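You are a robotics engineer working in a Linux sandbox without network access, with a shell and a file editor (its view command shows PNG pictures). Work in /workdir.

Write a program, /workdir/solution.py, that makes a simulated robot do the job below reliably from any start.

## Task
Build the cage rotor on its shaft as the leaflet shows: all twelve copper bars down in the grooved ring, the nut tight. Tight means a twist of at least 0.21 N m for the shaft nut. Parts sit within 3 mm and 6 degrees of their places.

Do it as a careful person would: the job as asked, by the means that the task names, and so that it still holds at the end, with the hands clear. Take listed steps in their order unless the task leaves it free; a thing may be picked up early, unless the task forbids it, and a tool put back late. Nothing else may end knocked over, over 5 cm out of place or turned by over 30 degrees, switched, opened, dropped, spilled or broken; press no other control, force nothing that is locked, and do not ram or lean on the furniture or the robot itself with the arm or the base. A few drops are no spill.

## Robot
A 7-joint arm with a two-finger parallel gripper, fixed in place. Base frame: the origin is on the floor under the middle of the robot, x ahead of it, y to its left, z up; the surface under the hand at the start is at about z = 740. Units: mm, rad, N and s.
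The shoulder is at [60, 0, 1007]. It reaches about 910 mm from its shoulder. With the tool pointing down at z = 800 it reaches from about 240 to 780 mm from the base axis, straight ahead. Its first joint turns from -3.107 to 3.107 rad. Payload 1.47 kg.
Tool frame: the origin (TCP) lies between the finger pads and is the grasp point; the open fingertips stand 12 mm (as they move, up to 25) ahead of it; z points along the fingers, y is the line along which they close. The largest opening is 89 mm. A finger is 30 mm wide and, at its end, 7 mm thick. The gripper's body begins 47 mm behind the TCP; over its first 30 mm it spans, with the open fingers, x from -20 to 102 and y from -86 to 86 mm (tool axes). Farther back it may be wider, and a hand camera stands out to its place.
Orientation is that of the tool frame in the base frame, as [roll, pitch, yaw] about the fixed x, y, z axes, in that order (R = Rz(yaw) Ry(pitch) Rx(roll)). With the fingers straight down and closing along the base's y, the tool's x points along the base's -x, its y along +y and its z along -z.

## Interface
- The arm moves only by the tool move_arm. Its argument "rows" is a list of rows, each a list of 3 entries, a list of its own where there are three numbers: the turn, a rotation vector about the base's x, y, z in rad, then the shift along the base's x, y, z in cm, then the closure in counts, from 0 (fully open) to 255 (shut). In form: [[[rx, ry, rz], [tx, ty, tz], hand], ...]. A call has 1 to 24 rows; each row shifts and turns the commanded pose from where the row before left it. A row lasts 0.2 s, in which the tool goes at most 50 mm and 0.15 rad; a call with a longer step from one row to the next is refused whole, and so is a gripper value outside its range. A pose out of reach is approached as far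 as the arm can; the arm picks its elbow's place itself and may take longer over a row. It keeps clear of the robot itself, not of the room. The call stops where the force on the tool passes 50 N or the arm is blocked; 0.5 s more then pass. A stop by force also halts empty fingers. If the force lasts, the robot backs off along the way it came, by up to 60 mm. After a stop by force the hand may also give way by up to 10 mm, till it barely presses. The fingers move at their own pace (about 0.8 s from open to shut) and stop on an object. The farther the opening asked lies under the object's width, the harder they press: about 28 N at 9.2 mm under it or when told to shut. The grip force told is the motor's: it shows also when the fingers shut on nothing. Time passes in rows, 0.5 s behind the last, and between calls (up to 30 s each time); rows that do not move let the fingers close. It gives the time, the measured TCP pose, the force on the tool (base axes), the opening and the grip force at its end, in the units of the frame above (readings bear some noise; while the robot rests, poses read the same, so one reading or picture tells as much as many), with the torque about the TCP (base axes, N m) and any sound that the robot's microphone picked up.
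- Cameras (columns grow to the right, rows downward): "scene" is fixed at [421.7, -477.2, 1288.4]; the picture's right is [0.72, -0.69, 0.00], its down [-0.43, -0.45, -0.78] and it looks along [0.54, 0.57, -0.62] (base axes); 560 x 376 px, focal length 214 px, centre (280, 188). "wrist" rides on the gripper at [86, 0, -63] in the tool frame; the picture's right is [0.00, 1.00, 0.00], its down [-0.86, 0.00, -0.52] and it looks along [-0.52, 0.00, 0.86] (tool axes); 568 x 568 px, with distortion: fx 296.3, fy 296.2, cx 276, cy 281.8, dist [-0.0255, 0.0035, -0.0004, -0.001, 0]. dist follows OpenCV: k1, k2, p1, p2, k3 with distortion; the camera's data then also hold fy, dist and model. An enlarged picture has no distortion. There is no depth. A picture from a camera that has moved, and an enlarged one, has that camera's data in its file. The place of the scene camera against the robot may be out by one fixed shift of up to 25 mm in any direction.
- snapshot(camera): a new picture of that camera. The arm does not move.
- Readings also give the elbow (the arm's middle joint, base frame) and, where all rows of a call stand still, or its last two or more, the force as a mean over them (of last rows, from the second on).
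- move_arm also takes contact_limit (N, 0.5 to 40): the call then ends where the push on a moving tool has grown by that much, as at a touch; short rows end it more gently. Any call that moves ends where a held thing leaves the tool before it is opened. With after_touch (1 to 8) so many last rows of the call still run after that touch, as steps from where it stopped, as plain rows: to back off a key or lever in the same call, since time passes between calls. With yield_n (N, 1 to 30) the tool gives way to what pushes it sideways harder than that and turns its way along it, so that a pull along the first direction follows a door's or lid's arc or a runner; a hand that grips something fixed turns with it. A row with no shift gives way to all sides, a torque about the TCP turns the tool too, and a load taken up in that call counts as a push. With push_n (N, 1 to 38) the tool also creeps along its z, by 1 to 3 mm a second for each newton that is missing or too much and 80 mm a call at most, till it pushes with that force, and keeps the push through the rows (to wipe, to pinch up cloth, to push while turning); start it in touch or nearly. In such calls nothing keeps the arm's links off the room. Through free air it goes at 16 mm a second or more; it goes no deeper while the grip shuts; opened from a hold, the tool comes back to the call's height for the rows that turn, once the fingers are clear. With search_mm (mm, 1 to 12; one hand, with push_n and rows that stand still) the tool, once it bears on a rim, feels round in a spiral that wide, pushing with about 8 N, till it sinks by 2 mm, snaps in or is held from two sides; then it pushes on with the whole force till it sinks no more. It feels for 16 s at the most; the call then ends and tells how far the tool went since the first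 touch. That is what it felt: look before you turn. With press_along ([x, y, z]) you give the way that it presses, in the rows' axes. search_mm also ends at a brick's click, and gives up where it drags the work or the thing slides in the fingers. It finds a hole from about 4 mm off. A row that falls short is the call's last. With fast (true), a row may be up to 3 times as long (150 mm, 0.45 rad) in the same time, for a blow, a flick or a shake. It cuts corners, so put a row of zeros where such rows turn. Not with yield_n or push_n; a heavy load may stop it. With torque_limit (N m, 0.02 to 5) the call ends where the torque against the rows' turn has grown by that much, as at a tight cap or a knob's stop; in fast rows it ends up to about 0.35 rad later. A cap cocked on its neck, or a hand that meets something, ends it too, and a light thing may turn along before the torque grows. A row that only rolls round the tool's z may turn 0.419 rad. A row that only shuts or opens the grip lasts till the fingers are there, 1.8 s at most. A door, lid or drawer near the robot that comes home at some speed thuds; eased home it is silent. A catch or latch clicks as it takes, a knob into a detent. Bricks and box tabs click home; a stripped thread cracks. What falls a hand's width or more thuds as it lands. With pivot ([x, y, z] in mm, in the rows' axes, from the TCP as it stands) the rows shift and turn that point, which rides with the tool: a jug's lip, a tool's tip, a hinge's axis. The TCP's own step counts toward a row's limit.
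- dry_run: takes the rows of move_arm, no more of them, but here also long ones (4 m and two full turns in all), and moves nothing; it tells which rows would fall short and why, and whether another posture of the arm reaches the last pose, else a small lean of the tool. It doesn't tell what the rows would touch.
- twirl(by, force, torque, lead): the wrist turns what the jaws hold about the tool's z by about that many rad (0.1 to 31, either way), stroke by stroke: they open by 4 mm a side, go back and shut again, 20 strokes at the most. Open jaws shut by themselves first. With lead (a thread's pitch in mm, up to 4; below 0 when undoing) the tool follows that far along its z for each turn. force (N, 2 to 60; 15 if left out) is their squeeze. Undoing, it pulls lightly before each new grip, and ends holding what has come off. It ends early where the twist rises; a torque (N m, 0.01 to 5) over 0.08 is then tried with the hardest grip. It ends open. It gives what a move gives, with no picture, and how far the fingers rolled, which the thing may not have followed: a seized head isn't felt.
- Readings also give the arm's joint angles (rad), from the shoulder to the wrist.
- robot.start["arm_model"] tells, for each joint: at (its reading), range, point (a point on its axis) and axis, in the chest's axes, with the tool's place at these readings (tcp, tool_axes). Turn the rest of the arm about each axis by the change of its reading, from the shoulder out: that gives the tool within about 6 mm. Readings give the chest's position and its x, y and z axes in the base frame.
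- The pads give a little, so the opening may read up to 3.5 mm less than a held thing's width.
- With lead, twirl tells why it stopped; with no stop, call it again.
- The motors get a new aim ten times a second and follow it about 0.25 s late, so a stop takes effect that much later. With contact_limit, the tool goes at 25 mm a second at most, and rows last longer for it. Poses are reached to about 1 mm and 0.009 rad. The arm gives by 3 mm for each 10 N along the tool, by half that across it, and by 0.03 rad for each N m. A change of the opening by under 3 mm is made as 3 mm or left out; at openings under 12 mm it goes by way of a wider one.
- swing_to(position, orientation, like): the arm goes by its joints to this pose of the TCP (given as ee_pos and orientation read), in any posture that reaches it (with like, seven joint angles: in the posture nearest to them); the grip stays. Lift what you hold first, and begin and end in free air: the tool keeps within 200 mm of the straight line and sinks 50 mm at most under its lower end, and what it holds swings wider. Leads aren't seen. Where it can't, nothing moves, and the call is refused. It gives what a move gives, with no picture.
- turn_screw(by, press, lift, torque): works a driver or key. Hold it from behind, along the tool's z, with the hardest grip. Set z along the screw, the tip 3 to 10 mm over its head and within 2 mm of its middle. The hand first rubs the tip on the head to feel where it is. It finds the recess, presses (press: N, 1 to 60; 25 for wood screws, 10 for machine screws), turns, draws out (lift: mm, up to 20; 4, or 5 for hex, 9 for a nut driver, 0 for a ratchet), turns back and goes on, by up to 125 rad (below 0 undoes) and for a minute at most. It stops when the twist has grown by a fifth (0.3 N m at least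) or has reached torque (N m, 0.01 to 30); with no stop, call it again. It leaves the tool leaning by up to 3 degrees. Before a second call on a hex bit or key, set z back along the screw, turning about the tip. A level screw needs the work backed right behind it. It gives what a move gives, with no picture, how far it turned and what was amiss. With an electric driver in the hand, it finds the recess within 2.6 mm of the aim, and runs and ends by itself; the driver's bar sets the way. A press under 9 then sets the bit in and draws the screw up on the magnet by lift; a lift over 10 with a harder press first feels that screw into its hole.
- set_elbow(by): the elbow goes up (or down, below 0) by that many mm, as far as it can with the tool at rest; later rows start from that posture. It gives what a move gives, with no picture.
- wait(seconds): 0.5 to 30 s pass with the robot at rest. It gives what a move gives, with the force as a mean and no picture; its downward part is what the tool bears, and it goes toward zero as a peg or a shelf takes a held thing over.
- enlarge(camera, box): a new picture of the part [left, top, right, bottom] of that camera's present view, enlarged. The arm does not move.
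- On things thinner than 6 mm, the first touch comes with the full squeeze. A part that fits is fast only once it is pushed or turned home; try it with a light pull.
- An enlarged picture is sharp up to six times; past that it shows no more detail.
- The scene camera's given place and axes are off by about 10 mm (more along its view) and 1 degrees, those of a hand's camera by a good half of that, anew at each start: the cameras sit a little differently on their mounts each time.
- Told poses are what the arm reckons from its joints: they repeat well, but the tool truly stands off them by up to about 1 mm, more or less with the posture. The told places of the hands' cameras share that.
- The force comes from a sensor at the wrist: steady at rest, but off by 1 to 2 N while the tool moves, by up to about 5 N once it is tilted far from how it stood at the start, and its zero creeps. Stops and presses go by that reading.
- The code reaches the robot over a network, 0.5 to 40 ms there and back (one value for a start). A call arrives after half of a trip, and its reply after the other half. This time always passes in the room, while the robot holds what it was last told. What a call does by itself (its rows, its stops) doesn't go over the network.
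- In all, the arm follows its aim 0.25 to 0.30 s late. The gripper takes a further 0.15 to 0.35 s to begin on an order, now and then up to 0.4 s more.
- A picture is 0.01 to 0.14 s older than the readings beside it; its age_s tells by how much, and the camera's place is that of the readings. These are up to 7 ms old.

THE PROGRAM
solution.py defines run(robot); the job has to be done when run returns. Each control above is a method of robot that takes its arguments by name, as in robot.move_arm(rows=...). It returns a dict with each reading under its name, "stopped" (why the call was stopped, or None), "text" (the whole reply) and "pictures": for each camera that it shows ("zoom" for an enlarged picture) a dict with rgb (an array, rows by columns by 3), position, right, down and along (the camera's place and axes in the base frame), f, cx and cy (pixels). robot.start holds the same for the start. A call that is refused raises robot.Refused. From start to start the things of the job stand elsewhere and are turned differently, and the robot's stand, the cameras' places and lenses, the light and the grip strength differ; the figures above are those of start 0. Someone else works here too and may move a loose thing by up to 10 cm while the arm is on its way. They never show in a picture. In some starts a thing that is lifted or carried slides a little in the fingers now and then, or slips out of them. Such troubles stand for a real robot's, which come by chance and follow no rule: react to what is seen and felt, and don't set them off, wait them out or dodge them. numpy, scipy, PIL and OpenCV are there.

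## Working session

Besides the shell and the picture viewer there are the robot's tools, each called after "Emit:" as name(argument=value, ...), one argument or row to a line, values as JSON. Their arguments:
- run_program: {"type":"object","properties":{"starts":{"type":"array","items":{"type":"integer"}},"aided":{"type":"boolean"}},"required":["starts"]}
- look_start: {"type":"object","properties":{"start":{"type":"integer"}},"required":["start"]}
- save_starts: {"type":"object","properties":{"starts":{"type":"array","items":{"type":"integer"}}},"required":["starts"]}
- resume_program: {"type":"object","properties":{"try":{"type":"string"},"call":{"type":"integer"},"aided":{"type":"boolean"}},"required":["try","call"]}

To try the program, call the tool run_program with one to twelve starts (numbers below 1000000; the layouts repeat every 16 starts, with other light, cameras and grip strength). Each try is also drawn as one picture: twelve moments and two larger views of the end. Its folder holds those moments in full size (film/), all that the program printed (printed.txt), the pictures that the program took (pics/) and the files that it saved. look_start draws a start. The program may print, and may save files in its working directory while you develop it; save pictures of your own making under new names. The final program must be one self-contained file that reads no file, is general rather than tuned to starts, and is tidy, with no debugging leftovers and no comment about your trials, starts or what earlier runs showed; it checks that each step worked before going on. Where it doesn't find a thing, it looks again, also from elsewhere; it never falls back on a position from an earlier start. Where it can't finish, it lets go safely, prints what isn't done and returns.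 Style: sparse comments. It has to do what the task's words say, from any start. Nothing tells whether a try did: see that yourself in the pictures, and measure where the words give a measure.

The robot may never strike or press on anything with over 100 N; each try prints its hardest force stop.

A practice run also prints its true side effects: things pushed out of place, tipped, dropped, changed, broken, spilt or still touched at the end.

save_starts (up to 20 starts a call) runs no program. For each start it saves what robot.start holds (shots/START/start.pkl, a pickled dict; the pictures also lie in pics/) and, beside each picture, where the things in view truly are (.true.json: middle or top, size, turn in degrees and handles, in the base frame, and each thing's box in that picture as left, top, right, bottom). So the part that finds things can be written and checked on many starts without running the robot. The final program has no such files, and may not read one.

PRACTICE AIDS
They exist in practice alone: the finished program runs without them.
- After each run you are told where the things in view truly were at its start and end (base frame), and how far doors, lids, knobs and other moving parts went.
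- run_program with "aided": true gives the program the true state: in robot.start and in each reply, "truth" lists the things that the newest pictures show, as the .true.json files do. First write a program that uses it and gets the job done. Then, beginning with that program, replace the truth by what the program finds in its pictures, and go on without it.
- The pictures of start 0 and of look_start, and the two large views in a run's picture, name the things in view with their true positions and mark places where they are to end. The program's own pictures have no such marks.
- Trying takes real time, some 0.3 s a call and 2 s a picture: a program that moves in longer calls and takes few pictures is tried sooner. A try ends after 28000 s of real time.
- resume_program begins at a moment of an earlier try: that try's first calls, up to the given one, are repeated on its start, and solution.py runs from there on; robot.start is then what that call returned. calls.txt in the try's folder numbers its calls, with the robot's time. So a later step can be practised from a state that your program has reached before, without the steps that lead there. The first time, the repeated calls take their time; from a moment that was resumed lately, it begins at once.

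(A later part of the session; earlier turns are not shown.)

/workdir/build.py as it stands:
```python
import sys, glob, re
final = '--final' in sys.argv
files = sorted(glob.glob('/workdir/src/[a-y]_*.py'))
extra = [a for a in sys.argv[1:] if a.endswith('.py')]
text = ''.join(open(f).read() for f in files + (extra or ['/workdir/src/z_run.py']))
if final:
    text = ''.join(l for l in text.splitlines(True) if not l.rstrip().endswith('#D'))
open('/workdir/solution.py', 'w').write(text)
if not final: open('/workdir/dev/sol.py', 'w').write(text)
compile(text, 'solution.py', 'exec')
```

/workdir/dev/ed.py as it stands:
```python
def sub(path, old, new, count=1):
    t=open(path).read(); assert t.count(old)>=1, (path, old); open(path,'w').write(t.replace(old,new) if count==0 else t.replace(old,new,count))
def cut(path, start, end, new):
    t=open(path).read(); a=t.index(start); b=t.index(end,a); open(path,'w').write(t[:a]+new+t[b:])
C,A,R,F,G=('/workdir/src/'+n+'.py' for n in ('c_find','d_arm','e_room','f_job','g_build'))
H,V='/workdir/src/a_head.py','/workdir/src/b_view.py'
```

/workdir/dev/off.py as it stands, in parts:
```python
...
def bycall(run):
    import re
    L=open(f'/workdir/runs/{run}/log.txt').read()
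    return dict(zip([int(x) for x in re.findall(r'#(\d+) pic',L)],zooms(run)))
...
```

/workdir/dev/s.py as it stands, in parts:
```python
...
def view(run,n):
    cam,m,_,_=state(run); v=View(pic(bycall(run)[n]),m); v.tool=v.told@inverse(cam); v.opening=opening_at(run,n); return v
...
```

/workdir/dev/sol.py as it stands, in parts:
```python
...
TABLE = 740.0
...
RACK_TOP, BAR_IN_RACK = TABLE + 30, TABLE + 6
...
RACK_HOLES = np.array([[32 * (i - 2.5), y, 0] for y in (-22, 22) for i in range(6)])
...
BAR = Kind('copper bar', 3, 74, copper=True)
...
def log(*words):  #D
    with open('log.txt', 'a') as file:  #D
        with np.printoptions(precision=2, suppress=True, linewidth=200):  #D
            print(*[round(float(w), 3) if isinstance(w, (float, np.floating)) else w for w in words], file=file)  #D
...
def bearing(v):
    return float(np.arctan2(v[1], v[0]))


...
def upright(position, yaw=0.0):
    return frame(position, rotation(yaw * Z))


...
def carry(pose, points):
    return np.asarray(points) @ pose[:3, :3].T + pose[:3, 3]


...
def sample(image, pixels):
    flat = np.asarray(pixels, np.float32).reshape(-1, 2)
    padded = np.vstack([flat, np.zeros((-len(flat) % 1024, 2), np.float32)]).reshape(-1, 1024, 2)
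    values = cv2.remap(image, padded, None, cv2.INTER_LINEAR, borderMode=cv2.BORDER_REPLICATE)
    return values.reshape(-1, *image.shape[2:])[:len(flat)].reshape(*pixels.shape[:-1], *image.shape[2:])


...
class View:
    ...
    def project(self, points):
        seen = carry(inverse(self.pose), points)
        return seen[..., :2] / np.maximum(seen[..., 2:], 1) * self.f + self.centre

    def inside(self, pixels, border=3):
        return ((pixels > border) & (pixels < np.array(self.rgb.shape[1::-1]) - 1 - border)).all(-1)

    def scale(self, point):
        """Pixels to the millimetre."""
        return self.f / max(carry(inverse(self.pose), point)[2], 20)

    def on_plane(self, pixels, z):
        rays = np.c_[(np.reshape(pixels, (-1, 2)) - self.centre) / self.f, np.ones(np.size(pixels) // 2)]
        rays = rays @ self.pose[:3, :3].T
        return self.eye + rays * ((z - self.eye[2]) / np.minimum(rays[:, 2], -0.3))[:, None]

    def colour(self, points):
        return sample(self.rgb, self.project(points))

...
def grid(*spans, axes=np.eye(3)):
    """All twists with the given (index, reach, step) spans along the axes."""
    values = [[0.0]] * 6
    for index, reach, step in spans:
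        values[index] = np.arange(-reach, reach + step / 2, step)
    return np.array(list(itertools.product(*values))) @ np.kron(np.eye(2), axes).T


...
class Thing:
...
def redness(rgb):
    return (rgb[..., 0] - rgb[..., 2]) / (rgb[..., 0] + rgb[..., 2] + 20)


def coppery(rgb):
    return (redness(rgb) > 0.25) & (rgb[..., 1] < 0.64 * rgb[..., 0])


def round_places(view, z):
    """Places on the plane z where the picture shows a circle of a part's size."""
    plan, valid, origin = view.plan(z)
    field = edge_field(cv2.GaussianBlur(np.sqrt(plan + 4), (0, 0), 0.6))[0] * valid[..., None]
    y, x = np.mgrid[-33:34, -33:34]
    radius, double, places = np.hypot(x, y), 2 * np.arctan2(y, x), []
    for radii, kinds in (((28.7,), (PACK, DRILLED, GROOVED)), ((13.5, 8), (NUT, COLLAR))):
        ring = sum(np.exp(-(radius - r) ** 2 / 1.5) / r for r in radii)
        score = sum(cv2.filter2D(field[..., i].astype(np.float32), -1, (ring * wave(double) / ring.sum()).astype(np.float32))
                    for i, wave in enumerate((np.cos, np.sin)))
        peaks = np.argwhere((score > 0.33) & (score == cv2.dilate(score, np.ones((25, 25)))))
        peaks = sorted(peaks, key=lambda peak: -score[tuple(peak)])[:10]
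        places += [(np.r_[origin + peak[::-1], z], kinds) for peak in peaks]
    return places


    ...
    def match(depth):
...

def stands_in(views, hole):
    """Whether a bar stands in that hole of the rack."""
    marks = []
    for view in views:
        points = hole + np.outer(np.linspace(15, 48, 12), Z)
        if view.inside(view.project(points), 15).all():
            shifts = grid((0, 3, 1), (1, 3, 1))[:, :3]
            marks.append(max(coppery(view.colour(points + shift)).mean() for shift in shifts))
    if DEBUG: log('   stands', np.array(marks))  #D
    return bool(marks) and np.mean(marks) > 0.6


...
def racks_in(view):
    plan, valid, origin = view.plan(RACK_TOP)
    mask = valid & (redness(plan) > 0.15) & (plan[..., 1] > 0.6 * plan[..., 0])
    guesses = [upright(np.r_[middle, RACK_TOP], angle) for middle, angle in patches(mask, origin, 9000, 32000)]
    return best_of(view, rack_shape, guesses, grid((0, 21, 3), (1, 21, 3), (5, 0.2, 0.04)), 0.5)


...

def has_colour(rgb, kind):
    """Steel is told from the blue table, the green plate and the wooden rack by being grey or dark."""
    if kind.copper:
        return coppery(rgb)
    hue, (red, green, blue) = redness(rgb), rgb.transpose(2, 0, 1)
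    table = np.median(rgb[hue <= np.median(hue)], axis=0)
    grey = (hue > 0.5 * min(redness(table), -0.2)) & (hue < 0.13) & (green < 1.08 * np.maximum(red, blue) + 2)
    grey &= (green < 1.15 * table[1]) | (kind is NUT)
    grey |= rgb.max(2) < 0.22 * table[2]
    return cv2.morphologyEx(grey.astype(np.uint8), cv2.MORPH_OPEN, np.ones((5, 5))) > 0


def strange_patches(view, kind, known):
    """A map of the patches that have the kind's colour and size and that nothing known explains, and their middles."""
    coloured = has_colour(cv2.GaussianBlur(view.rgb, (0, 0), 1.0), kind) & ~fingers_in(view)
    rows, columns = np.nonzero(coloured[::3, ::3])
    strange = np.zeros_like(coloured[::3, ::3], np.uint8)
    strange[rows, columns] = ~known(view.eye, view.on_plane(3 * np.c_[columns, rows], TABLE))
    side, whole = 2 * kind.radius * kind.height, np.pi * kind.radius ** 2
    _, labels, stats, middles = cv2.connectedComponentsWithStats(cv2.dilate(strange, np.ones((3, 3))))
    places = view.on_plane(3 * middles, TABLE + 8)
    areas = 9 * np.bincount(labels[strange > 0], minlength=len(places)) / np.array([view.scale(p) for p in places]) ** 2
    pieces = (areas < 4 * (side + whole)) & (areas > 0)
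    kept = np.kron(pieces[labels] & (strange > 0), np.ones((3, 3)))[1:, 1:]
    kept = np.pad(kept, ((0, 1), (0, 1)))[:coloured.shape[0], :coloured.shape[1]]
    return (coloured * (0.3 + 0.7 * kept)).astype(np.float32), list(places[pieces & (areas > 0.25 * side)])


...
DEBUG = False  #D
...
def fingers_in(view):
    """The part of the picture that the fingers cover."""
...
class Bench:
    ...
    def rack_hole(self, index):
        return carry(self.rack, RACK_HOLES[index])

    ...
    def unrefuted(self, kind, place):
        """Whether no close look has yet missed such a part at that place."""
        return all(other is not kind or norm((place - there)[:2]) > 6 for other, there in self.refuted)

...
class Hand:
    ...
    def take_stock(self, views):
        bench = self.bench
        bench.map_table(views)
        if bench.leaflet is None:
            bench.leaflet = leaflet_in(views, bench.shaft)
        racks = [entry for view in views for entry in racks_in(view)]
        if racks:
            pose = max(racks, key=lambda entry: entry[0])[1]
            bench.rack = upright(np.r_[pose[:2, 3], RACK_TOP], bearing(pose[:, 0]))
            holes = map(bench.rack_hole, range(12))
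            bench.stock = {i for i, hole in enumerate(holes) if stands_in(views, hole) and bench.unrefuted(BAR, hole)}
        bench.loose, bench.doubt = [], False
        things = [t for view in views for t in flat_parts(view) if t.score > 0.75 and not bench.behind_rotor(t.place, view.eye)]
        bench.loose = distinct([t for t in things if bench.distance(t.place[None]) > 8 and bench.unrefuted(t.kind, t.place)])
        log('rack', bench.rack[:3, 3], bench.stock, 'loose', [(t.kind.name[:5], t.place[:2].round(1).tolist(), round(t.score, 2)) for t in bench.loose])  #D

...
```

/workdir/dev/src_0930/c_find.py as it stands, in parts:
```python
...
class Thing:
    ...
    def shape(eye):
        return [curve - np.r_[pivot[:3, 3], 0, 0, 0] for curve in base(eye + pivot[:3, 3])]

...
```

View /tmp/q1.png

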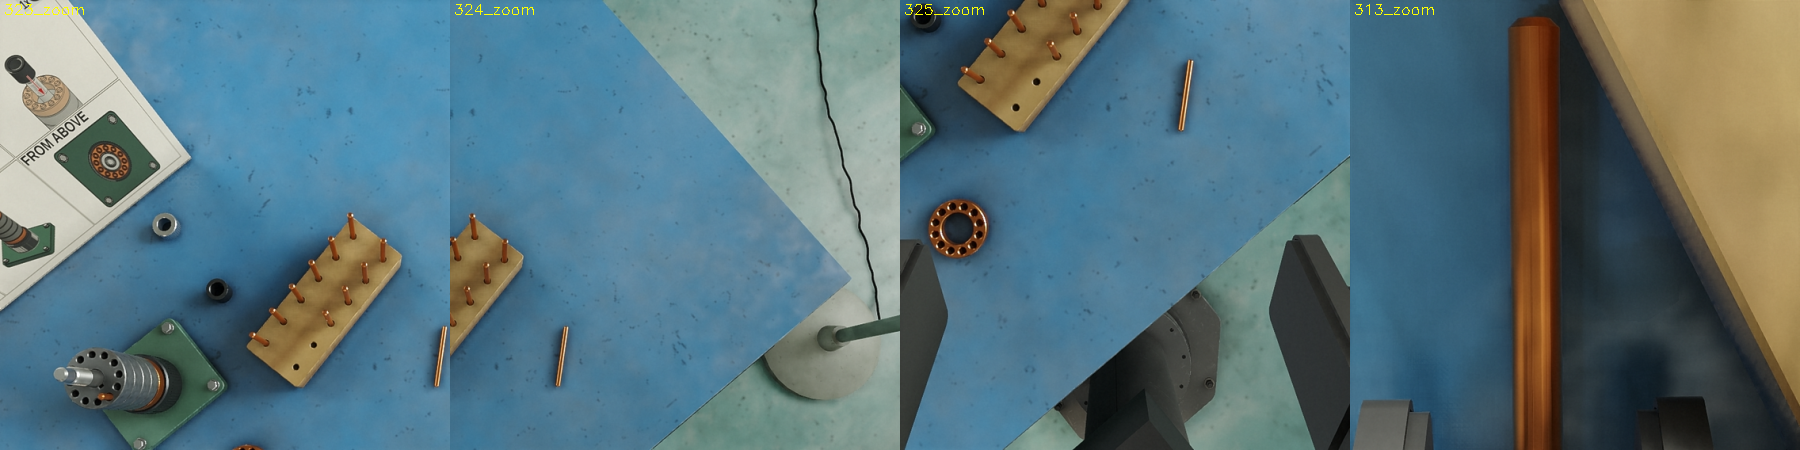

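```bash
cd /workdir && grep -B4 "^LOST something is in the way of the copper" runs/019_start[46]/log.txt | grep "mv.*stopped\|^runs.*grasp" | cut -c14-230 | sed 's/J \[[^]]*\]//; s/the force on.*//' | awk '!seen[$0]++' | head -40; echo; grep -v "  #\|^in hand\|   feed\|^hole\|^on shaft\|keyway\|^flat\|UNWIND\|bar in hole" runs/019_start9/log.txt | sed -n '/STEP 7/,$p' | sed 's/ loose .*//' | cut -c1-150 | head -90
```

```text
t4/log.txt-grasp copper bar 18.085 0.736 [ 576.29 -253.42  765.72   -1.83   -0.     -0.  ] 14
t4/log.txt-  #198 t319 mv [ 576.29 -253.42  762.72   -1.83    0.      0.  ] err [ 0.61 -0.38 24.28]  F [ 0.1 -0.2  0.7] op 14.1 0.0 stopped in row 12: 
t4/log.txt-  #224 t372 mv [ 576.59 -252.89  762.31    1.32    0.      0.  ] err [ 1.21  0.79 25.69]  F [ 0.  -0.2  0.7] op 22.0 0.1 stopped in row 11: 
t4/log.txt-grasp copper bar 25.115 0.556 [ 579.45 -241.89  767.7    -1.82   -0.2     0.05] 22
t4/log.txt-  #249 t416 mv [ 579.45 -241.89  764.7    -1.82   -0.2     0.05] err [ 0.35 -0.51 18.2 ]  F [-0.3 -0.5  1.4] op 22.0 0.8 stopped in row 14: 
t4/log.txt-  #364 t596 mv [ 554.57 -314.47  793.05    1.25    0.      0.  ] err [ 1.23  0.37 52.55]  F [-0.1 -0.5  0.4] op 14.3 0.1 stopped in row 3: 
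t4/log.txt-grasp copper bar 18.793 0.001 [ 554.21 -314.58  795.47   -1.89   -0.     -0.  ] 14
t4/log.txt-  #389 t643 mv [ 554.21 -314.58  792.47   -1.89    0.      0.  ] err [-0.01 -0.02 53.23]  F [ 0.1 -0.5  0.6] op 14.1 0.0 stopped in row 3: 
t4/log.txt-  #415 t690 mv [ 554.92 -313.11  796.92    1.25    0.33   -0.11] err [-1.12 -1.49 49.28]  F [0.3 0.2 1.1] op 13.6 0.1 stopped in row 4: 
t4/log.txt-grasp copper bar 29.167 0.006 [ 555.96 -310.74  800.42   -1.89   -0.56    0.19] 14
t4/log.txt-  #440 t733 mv [ 555.96 -310.74  797.42   -1.89   -0.56    0.19] err [ 0.64  0.04 52.08]  F [-0.5 -0.8  0.2] op 14.3 0.1 stopped in row 3: 
t4/log.txt-  #469 t785 mv [ 554.6  -314.56  793.53    1.25    0.      0.  ] err [ 1.8  -0.24 52.07]  F [ 0.2 -0.4  0.9] op 14.7 0.0 stopped in row 3: 
t4/log.txt-grasp copper bar 30.418 0.034 [ 558.87 -302.62  797.23   -1.91   -0.85    0.31] 14
t4/log.txt-  #494 t828 mv [ 558.87 -302.62  794.23   -1.91   -0.85    0.31] err [ 0.53 -0.58 53.47]  F [-0.8 -0.8  0.2] op 14.3 0.1 stopped in row 3: 
t4/log.txt-grasp copper bar 0.009 32.848 [ 416.12 -382.46  766.87   -0.84   -0.      0.  ] 22
t4/log.txt-  #583 t985 mv [ 416.12 -382.46  763.87   -0.84    0.      0.  ] err [-0.12  0.26  6.03]  F [ 0.2 -0.3  0.2] op 22.0 0.0 stopped in row 18: 
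t6/log.txt-grasp copper bar 9.985 0.173 [ 552.36 -254.23  767.02   -0.74   -0.      0.  ] 14
t6/log.txt-  #173 t275 mv [ 552.36 -254.23  764.02   -0.74    0.      0.  ] err [ 0.94 -0.27 10.98]  F [-0.5  0.   0.5] op 14.8 0.0 stopped in row 16: 
t6/log.txt-grasp copper bar 0.8 45.051 [ 469.85 -338.08  764.79   -2.02   -0.     -0.  ] 22
t6/log.txt-  #387 t603 mv [ 469.85 -338.08  761.79   -2.02    0.      0.  ] err [ 0.25 -0.52  8.71]  F [-0.3 -0.3  0.5] op 22.4 0.0 stopped in row 17: 

=== STEP 7 after call 143
bar 38 [0.69 0.77 0.  ] 0.979 [-2.47 -0.    0.  ]
NASTY plate
LOST DROPPED copper bar at [482. -14.   0.] from [ 4.8227e+02 -1.4220e+01  9.1660e+02  1.0000e-02  0.0000e+00 -1.9000e-01]
LOST dev drop
rack [ 534.08 -246.96  770.  ] {0, 1, 2, 3, 4, 5, 6, 9, 10, 11}
hunt copper bar None
bar 38 [ 1.1  -1.11  0.  ] 0.969 [-2.65 -0.    0.  ]
=== STEP 8 after call 185
bar 38 [ 0.21 -0.22  0.  ] 0.903 [-2.13 -0.    0.  ]
NASTY swing -9.998 9.615
   true [-0.76 -0.56 46.34]
=== STEP 9 after call 208
bar 38 [-0.46  0.19  0.  ] 0.972 [-1.59 -0.    0.  ]
NASTY rackside
LOST DROPPED copper bar at [ 566. -307.  770.] from [ 5.7002e+02 -3.0984e+02  9.1616e+02 -5.8000e-01 -3.0000e-02 -5.0000e-02]
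LOST dev drop
rack [ 533.66 -248.18  770.  ] {0, 1, 2, 3, 4, 5, 11}
hunt copper bar None
bar 38 [0.67 0.8  0.  ] 0.958 [-1.53 -0.   -0.  ]
=== STEP 10 after call 245
bar 38 [-0.44  0.45  0.  ] 0.958 [-0.91 -0.   -0.  ]
=== STEP 11 after call 261
bar 38 [-0.18  0.3   0.  ] 0.976 [-0.47 -0.   -0.  ]
NASTY rack
LOST DROPPED copper bar at [ 515. -272.  770.] from [ 5.1869e+02 -2.6960e+02  9.1703e+02  5.9000e-01  4.0000e-02 -6.0000e-02]
LOST dev drop
rack [ 533.44 -247.71  770.  ] {0, 3, 4, 5}
hunt copper bar [[576.0, -232.0], [538.0, -256.0], [576.0, -232.0], [537.0, -256.0], [574.0, -241.0], [536.0, -264.0], [574.0, -242.0], [536.0, -265.0
fallen copper bar [ 545.12 -246.94  769.89] [-0.84 -0.54 -0.09] support 0.786 colour 0.787
grasp copper bar 57.321 -1.199 [ 565.68 -233.81  797.28   -2.57   -0.11    0.18] 22
grasp copper bar 57.321 -1.199 [ 565.68 -233.81  797.28   -2.57   -0.11    0.18] 22
set down copper bar 0.023 [ 435.91 -419.38  769.54   -0.84   -0.21   -0.19]
rack [ 526.79 -245.81  770.  ] {0, 4, 5}
hunt copper bar [[544.0, -238.0], [545.0, -238.0], [539.0, -249.0], [539.0, -250.0]]
fallen copper bar [ 536.51 -238.75  773.54] [ 0.97  0.23 -0.02] support 0.893 colour 0.901
grasp copper bar 7.97 1.477 [ 510.24 -244.94  796.44   -2.91   -0.     -0.  ] 22
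grasp copper bar 7.97 1.477 [ 510.24 -244.94  796.44   -2.91   -0.     -0.  ] 22
=== STEP 12 after call 343
bar 38 [0.01 0.27 0.  ] 0.934 [-0.04 -0.   -0.  ]
NASTY swing 3.223 0.742
   true [-8.76  0.28 37.6 ]
=== STEP 13 after call 363
bar 38 [-0.86  3.6   0.  ] 0.683 [ 0.6  0.  -0. ]
bar 68 [-0.92  3.31  0.  ] 0.701 [ 0.6  0.  -0. ]
bar 98 [-0.73  3.6   0.  ] 0.701 [ 0.6  0.  -0. ]
NASTY plate
LOST DROPPED copper bar at [ 483. -138.    0.] from [ 4.8224e+02 -1.3936e+02  9.1694e+02 -2.0200e+00 -1.5000e-01  7.0000e-02]
LOST dev drop
rack [ 523.98 -245.7   770.  ] {5}
hunt copper bar [[517.0, -146.0], [517.0, -146.0], [512.0, -151.0]]
fallen copper bar [ 511.38 -149.4   765.03] [ 0.29 -0.92  0.26] support 0.821 colour 0.7
grasp copper bar 14.253 2.315 [ 511.38 -149.4   787.31   -1.27   -0.      0.  ] 22
grasp copper bar 14.253 2.315 [ 511.38 -149.4   787.31   -1.27   -0.      0.  ] 22
set down copper bar 0.156 [489.91 104.99 768.58   0.24  -0.06   0.24]
rack [ 523.99 -243.94  770.  ] {5}
hunt copper bar [[483.0, 105.0], [485.0, 106.0], [486.0, 106.0], [490.0, 104.0], [485.0, 103.0]]
fallen copper bar [484.58 104.34 742.91] [-0.97 -0.24 -0.01] support 0.917 colour 0.958
grasp copper bar 0.001 72.361 [510.81 110.73 765.35   0.24   0.     0.  ] 22
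grasp copper bar 0.001 72.361 [510.81 110.73 765.35   0.24   0.     0.  ] 22
=== STEP 14 after call 442
bar 38 [-0.47 -2.79  0.  ] 1.0 [ 1.05  0.   -0.  ]
NASTY swing 1.994 7.622
   true [-8.21  0.18 43.64]
=== STEP 15 after call 462
rack [ 524.18 -245.96  770.  ] set()
hunt copper bar None
rack [ 524.31 -245.71  770.  ] {8, 9, 10, 3}
bar 38 [ 5.08 -7.63  0.  ] 0.039 [ 1.29  0.   -0.  ]
bar 68 [-4.54  8.02  0.  ] 0.435 [ 1.29  0.   -0.  ]
bar 98 [-6.76  2.31  0.  ] 0.494 [ 1.29  0.   -0.  ]
LOST a bar is not where it was
rack [ 523.97 -245.93  770.  ] set()
hunt copper bar None
rack [ 524.46 -245.72  770.  ] {9, 10}
hunt copper bar None
bar 38 [-8.77 -2.92  0.  ] 0.214 [ 1.15  0.   -0.  ]
bar 68 [-1.45  6.13  0.  ] 0.392 [ 1.15  0.   -0.  ]
bar 98 [-4.06  1.1   0.  ] 0.446 [ 1.15  0.   -0.  ]
LOST a bar is not where it was
rack [ 523.93 -245.93  770.  ] set()
hunt copper bar None
rack [ 524.28 -245.86  770.  ] {10}
hunt copper bar None
bar 38 [-8.01 -3.44  0.  ] 0.214 [ 1.11  0.   -0.  ]
bar 68 [-1.31  5.16  0.  ] 0.492 [ 1.11  0.   -0.  ]
bar 98 [-2.87  0.3   0.  ] 0.522 [ 1.11  0.   -0.  ]
LOST the fingers did not shut on the copper bar
rack [ 523.8  -246.18  770.  ] set()
hunt copper bar None
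```

```bash
cd /workdir/dev && sed -n '/STEP 15/,$p' ../runs/019_start9/log.txt | grep -n "pic\|^rack" | head -24 | cut -c1-30 | tr '\n' ' '; cat > q2.py <<'EOF'
from s import *
import sys
run=sys.argv[1]; ims=[];ms=[]
for n in sys.argv[2:]:
    v=view(run,int(n)); rgb=cv2.GaussianBlur(v.rgb,(0,0),1.0)
    ims.append(cv2.resize(v.rgb[...,::-1].astype(np.uint8),(600,600),interpolation=cv2.INTER_AREA))
    ms.append(cv2.resize(np.dstack([coppery(rgb)*255,coppery(rgb)*255,(redness(rgb)>0.05)*255]).astype(np.uint8),(600,600),interpolation=cv2.INTER_AREA))
    print(v.rgb.shape,v.scale(np.array([520,-245,770.])))
cv2.imwrite('/tmp/q1.png',np.vstack([np.hstack(ims),np.hstack(ms)]))
EOF
python3 q2.py 019_start9 464 468 477
```

```text
3:  #464 pic drift [0.39 0.8   4:  #465 pic drift [ 0.07 -0.0 5:  #466 pic drift [ 0.08  0.0 7:  #468 pic drift [0.05 0.37  8:  #469 pic drift [-0.08 -0.0 9:  #470 pic drift [ 0.01 -0.0 11:  #472 pic drift [-0.37 -0. 12:  #473 pic drift [ 0.01  0. 13:  #474 pic drift [-0.    0. 14:rack [ 524.18 -245.96  770. 17:  #476 pic drift [ 0.18  0. 18:  #477 pic drift [ 0.02 -0. 19:  #478 pic drift [ 0.   -0. 21:  #480 pic drift [-0.15 -0. 22:  #481 pic drift [-0.08 -0. 23:  #482 pic drift [ 0.01  0. 25:  #484 pic drift [ 0.15 -0. 26:  #485 pic drift [ 0.    0. 27:  #486 pic drift [-0.01  0. 28:rack [ 524.31 -245.71  770. 30:  #488 pic drift [-0.55  1. 33:  #490 pic drift [-0.41 -0. 36:  #492 pic drift [-0.23  0. 41:  #495 pic drift [-0.14 -0. (568, 568, 3) 1.1566198393112141
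(568, 568, 3) 1.1575165415795245
(568, 568, 3) 1.2277548903095494
```

View /tmp/q1.png

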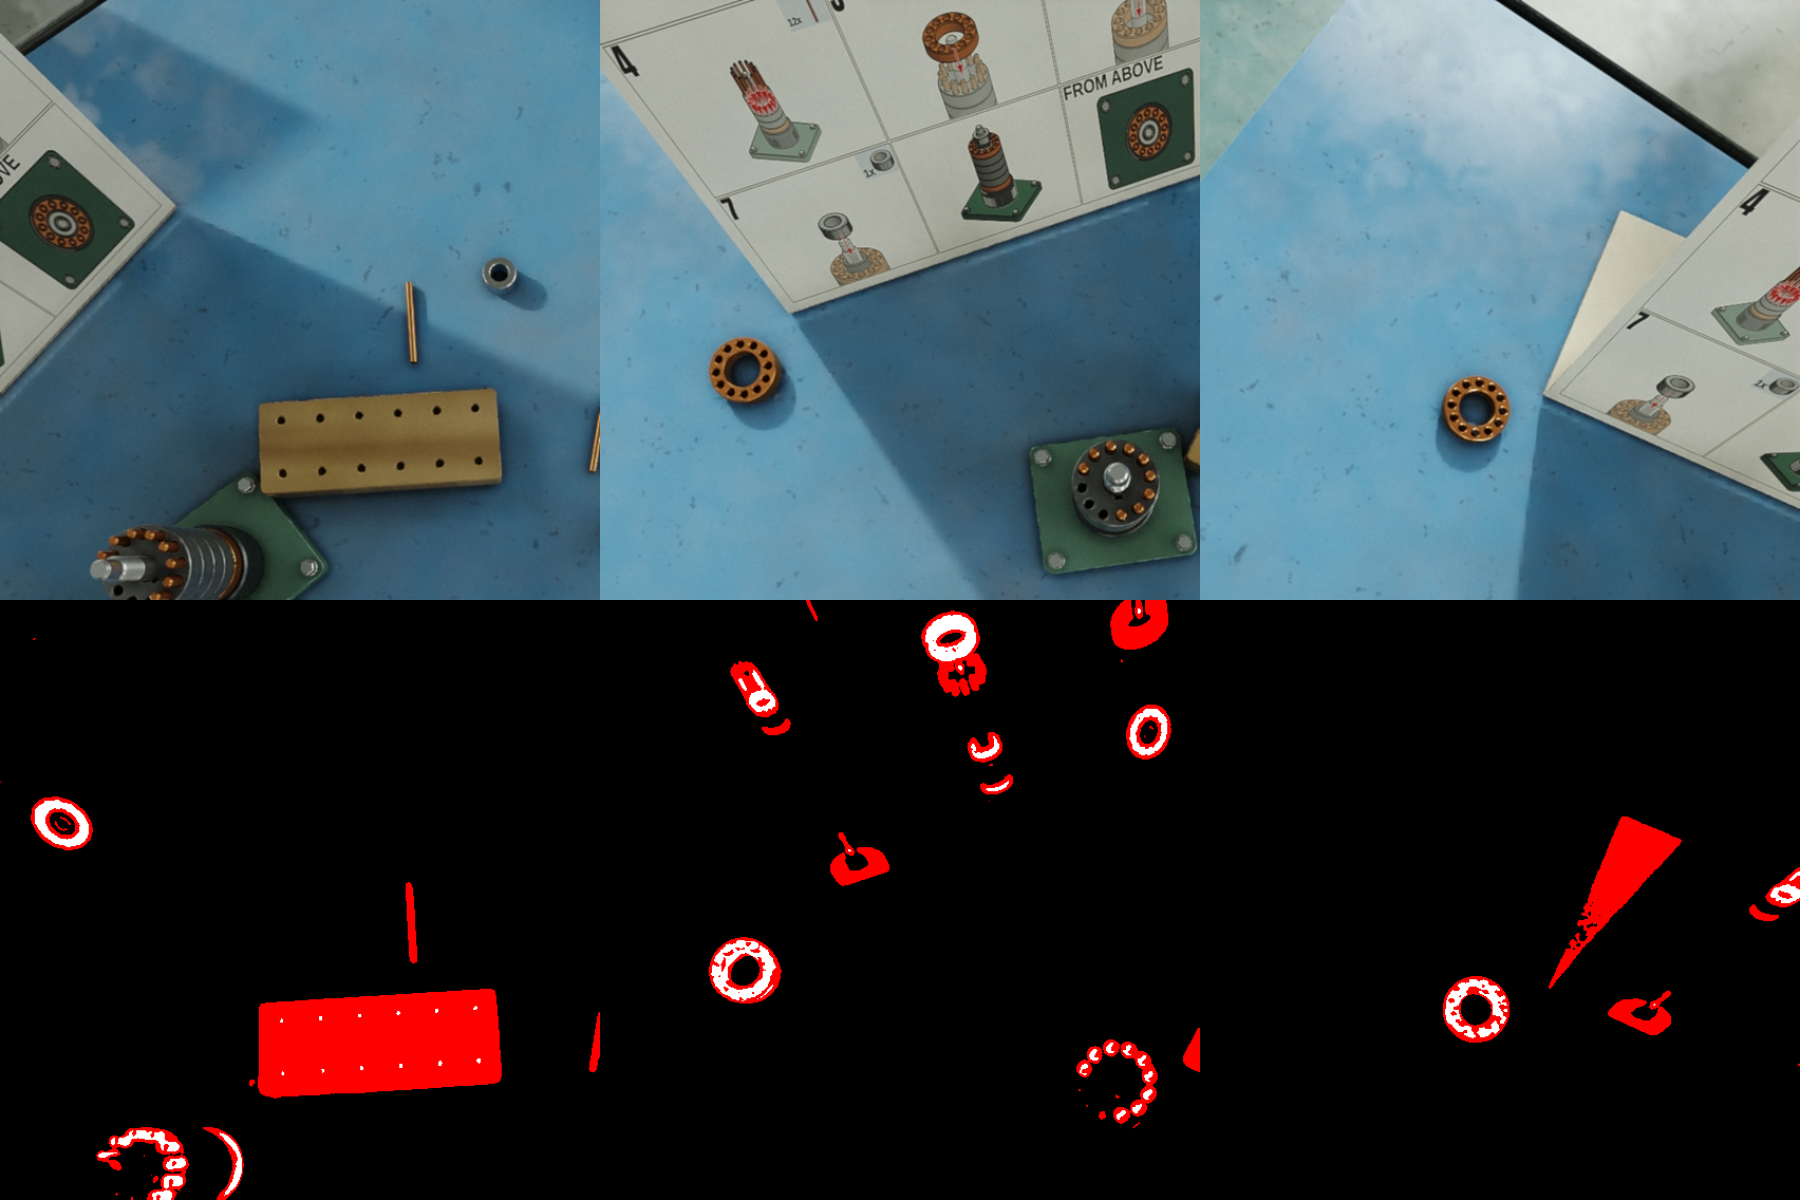

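```bash
cd /workdir && cp -r src dev/src_1615 && cat > /tmp/e.py <<'EOF'
import sys; sys.path.insert(0,'/workdir/dev')
from ed import *
sub(C,'''def coppery(rgb):
    return (redness(rgb) > 0.25) & (rgb[..., 1] < 0.64 * rgb[..., 0])
''','''def depth_in(mask):
    return cv2.distanceTransform(mask.astype(np.uint8), cv2.DIST_L2, 5)


def copper_in(view):
    """Copper is warm in hue; on the rack, the only wide warm thing, it is redder than the wood and lighter than the holes."""
    rgb, scale = cv2.GaussianBlur(view.rgb, (0, 0), 1.0), view.scale(view.on_plane(np.divide(view.rgb.shape[1::-1], 2), TABLE)[0])
    warm = redness(rgb) > 0.06
    core = depth_in(cv2.morphologyEx(warm.astype(np.uint8), cv2.MORPH_CLOSE, np.ones((5, 5)))) > 17 * scale
    if not core.any():
        return warm
    red, green, _ = (rgb / np.median(rgb[core], axis=0)).transpose(2, 0, 1)
    return warm & ((depth_in(~core) > 23 * scale) | (green < 0.84 * red) & (red > 0.4))
''')
sub(C,'''def stands_in(views, hole):
    """Whether a bar stands in that hole of the rack."""
    marks = []
    for view in views:
        points = hole + np.outer(np.linspace(15, 48, 12), Z)
        if view.inside(view.project(points), 15).all():
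            shifts = grid((0, 3, 1), (1, 3, 1))[:, :3]
            marks.append(max(coppery(view.colour(points + shift)).mean() for shift in shifts))
    if DEBUG: log('   stands', np.array(marks))  #D
    return bool(marks) and np.mean(marks) > 0.6
''','''def filled_holes(views, rack):
    """The holes of the rack in which a bar stands."""
    bars = carry(rack, RACK_HOLES)[:, None] + np.outer(np.linspace(8, 48, 14), Z)
    shifts, marks, counts = grid((0, 3, 1), (1, 3, 1))[:, None, None, :3], 0, 0
    for view in views:
        seen = view.inside(view.project(bars), 15).all(1)
        copper = sample(copper_in(view).astype(np.float32), view.project(bars + shifts))
        marks, counts = marks + seen * copper.mean(2).max(0), counts + seen
    if DEBUG: log('   stands', marks / np.maximum(counts, 1), counts)  #D
    filled_holes.marks = marks / np.maximum(counts, 1)  #D
    return np.flatnonzero(marks > 0.6 * counts).tolist()
''')
sub(C,'''def has_colour(rgb, kind):
    """Steel is told from the blue table, the green plate and the wooden rack by being grey or dark."""
    if kind.copper:
        return coppery(rgb)
''','''def steel_in(view, kind):
    """Steel is told from the blue table, the green plate and the wooden rack by being grey or dark."""
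    rgb = cv2.GaussianBlur(view.rgb, (0, 0), 1.0)
''')
sub(C,'has_colour(cv2.GaussianBlur(view.rgb, (0, 0), 1.0), kind) & ~fingers_in(view)','(copper_in(view) if kind.copper else steel_in(view, kind)) & ~fingers_in(view)')
sub(F,'''            holes = map(bench.rack_hole, range(12))
            bench.stock = {i for i, hole in enumerate(holes) if stands_in(views, hole) and bench.unrefuted(BAR, hole)}
''','''            bench.stock = {i for i in filled_holes(views, bench.rack) if bench.unrefuted(BAR, bench.rack_hole(i))}
''')
EOF
python3 /tmp/e.py; python3 build.py; cd dev; cat > q3.py <<'EOF'
from t9 import *
import sys, multiprocessing as mp
def overviews(run):
    """(picture numbers, logged rack place, logged stock, state file) for each overview"""
    L=open(f'/workdir/runs/{run}/log.txt').read().split('\n'); out=[]; pics=[]; st=0; groups=[]
    for l in L:
        m=re.match(r'  #(\d+) pic',l)
        if m: pics.append(int(m[1]))
        m=re.match(r'=== STEP \d+ after call (\d+)',l)
        if m: st=int(m[1])
        m=re.match(r'rack \[(.*?)\] (set\(\)|\{.*?\})',l)
        if m:
            ns=pics[-9:] if st or out else pics[-15:-6]
            out.append((ns,np.array(m[1].split(),float),eval(m[2]),st))
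    return out
def one(run):
    res=[]; b=bycall(run)
    for ns,place,stock,st in overviews(run):
        vs=[view(run,n) for n in ns]
        racks=[e for v in vs for e in racks_in(v)]
        if not racks: res.append((run,ns[0],None,stock)); continue
        p=max(racks,key=lambda e:e[0])[1]; rack=upright(np.r_[p[:2,3],RACK_TOP],bearing(p[:,0]))
        new=set(filled_holes(vs,rack)); res.append((run,ns[0],filled_holes.marks.copy(),stock))
    return res
if __name__=='__main__':
    runs=sorted(r.split('/')[-1] for p in sys.argv[1:] for r in glob.glob(f'/workdir/runs/{p}*'))
    for res in mp.Pool(8).imap(one,runs):
        for run,n,m,stock in res:
            if m is None: print(run,n,'no rack'); continue
            inn=[m[i] for i in stock]; out=[m[i] for i in range(12) if i not in stock]
            if min(inn,default=1)<0.8 or max(out,default=0)>0.35: print(run,n,'in',np.sort(inn)[:4],'out',np.sort(out)[::-1][:4],len(stock))
    print('done')
EOF
nproc; time python3 q3.py 016 017 019_start4 019_start6 019_start9
```

```text
2
016_start27 306 in [1.] out [0.6  0.5  0.36 0.36] 1
017_start30 426 in [] out [0.56 0.47 0.44 0.28] 0
019_start9 303 in [1. 1. 1.] out [0.61 0.17 0.   0.  ] 3
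019_start9 476 in [0. 0. 0. 0.] out [0. 0. 0. 0.] 4
019_start9 507 in [0. 0.] out [0. 0. 0. 0.] 2
019_start9 538 in [0.] out [0. 0. 0. 0.] 1
019_start9 573 in [0.] out [0. 0. 0. 0.] 1
019_start9 640 in [0. 0.] out [0. 0. 0. 0.] 2
019_start9 710 in [0.] out [0. 0. 0. 0.] 1
019_start9 744 in [0. 0.] out [0. 0. 0. 0.] 2
done
real	1m4.309s
user	1m49.582s
sys	0m4.248s
```

```bash
cd /workdir/dev && cat > q2.py <<'EOF'
from s import *
import sys
ims=[];ms=[];S=400
for a in sys.argv[1:]:
    run,n=a.split(':'); v=view(run,int(n))
    ims.append(cv2.resize(v.rgb[...,::-1].astype(np.uint8),(S,S),interpolation=cv2.INTER_AREA))
    ms.append(cv2.resize(np.dstack([copper_in(v)*255]*3).astype(np.uint8),(S,S),interpolation=cv2.INTER_AREA))
cv2.imwrite('/tmp/q1.png',np.vstack([np.hstack(ims),np.hstack(ms)]))
EOF
python3 q2.py 016_start27:306 017_start30:426 019_start9:303 019_start4:360 019_start4:333 2>&1 | tail -1; grep -n "pic" ../runs/019_start4/log.txt | awk -F'#' '{split($2,a," "); if (a[1]>332 && a[1]<365) printf "%s ", a[1]}'
```

```text
KeyError: 360
333 335 342 343 344 346 347 348 350 351 352 354 359 361 
```

```bash
cd /workdir/dev && python3 q2.py 016_start27:306 017_start30:426 019_start9:303 019_start4:359 019_start4:342
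```

```text
(no output)
```

View /tmp/q1.png

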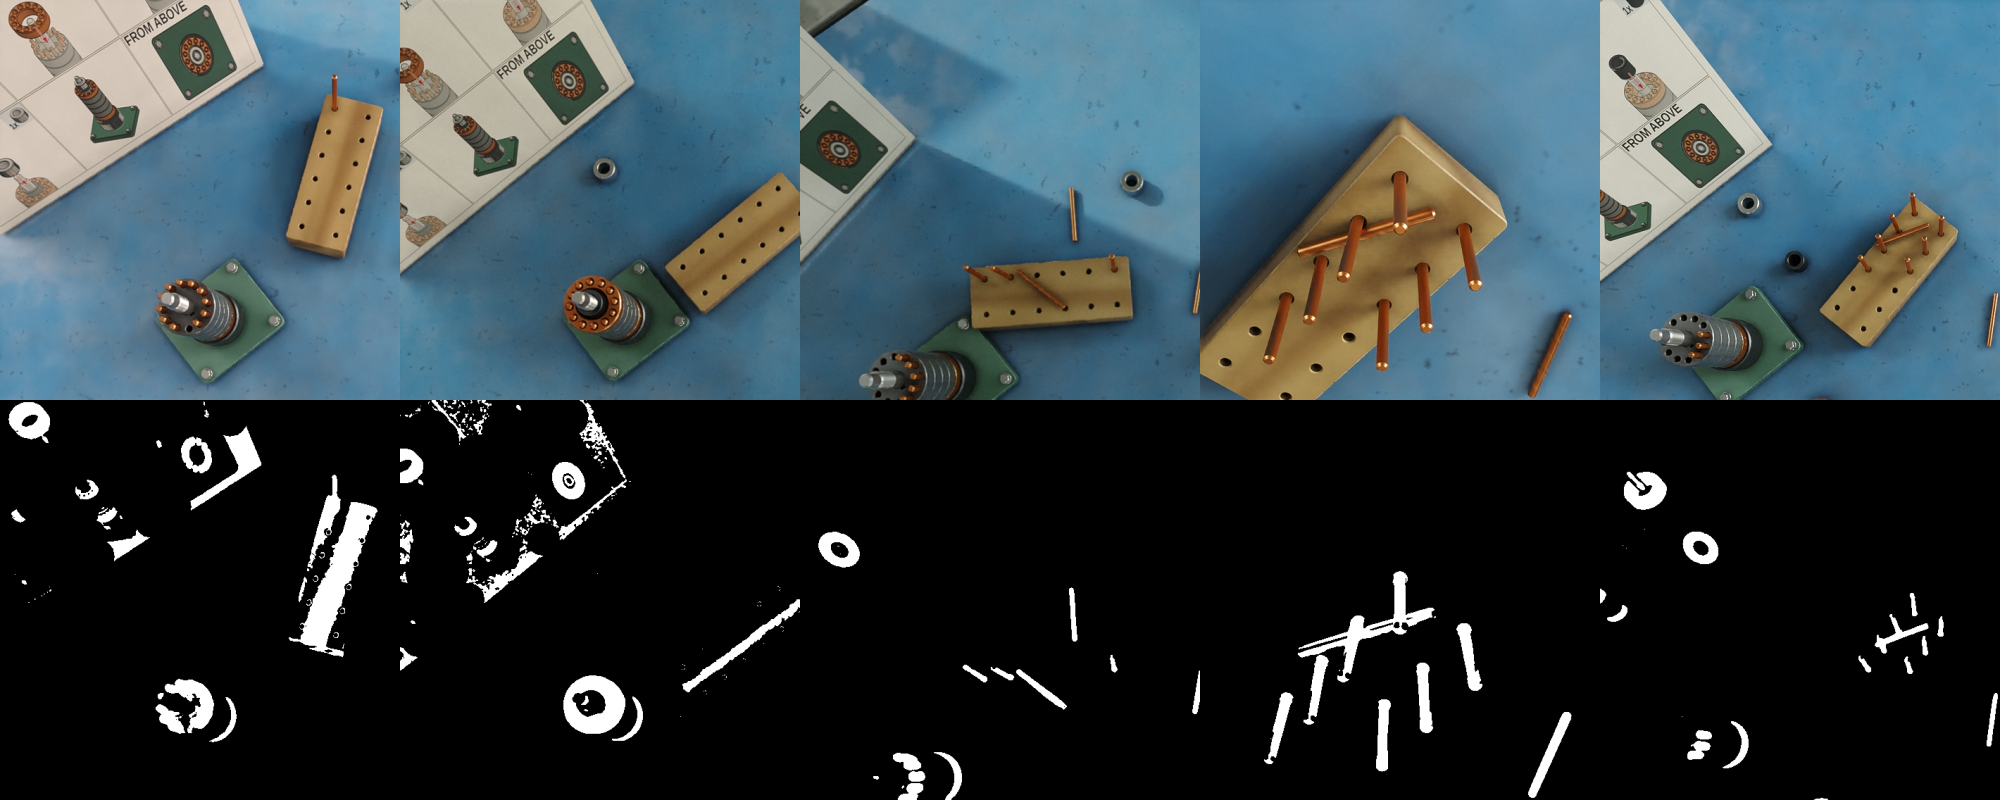

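```bash
cd /workdir && cat > /tmp/e.py <<'EOF'
import sys; sys.path.insert(0,'/workdir/dev')
from ed import *
cut(C,'def copper_in(view):','def round_places','''def copper_in(view):
    """Copper is warm in hue; on the rack it is also redder than the wood and lighter than the holes."""
    rgb = cv2.GaussianBlur(view.rgb, (0, 0), 1.0)
    hue, scale = redness(rgb), view.scale(view.on_plane(np.divide(rgb.shape[1::-1], 2), TABLE)[0])
    wood = depth_in(cv2.morphologyEx((hue > 0.19).astype(np.uint8), cv2.MORPH_CLOSE, np.ones((5, 5)))) > 17 * scale
    if not wood.any():
        return hue > 0.1
    red, green, _ = (rgb / np.median(rgb[wood], axis=0)).transpose(2, 0, 1)
    return (hue > 0.1) & ((depth_in(~wood) > 25 * scale) | (green < 0.84 * red) & (red > 0.4))


''')
sub(C,'marks > 0.6 * counts','marks > 0.65 * counts')
EOF
python3 /tmp/e.py; python3 build.py; cd dev; python3 q2.py 016_start27:306 017_start30:426 019_start9:303 019_start4:359 019_start4:342; python3 q3.py 011 016 017 019_start4 019_start6 019_start9 | grep -v "019_start9.* in \[0"
```

```text
019_start9 303 in [1. 1. 1.] out [0.61 0.17 0.   0.  ] 3
done
```

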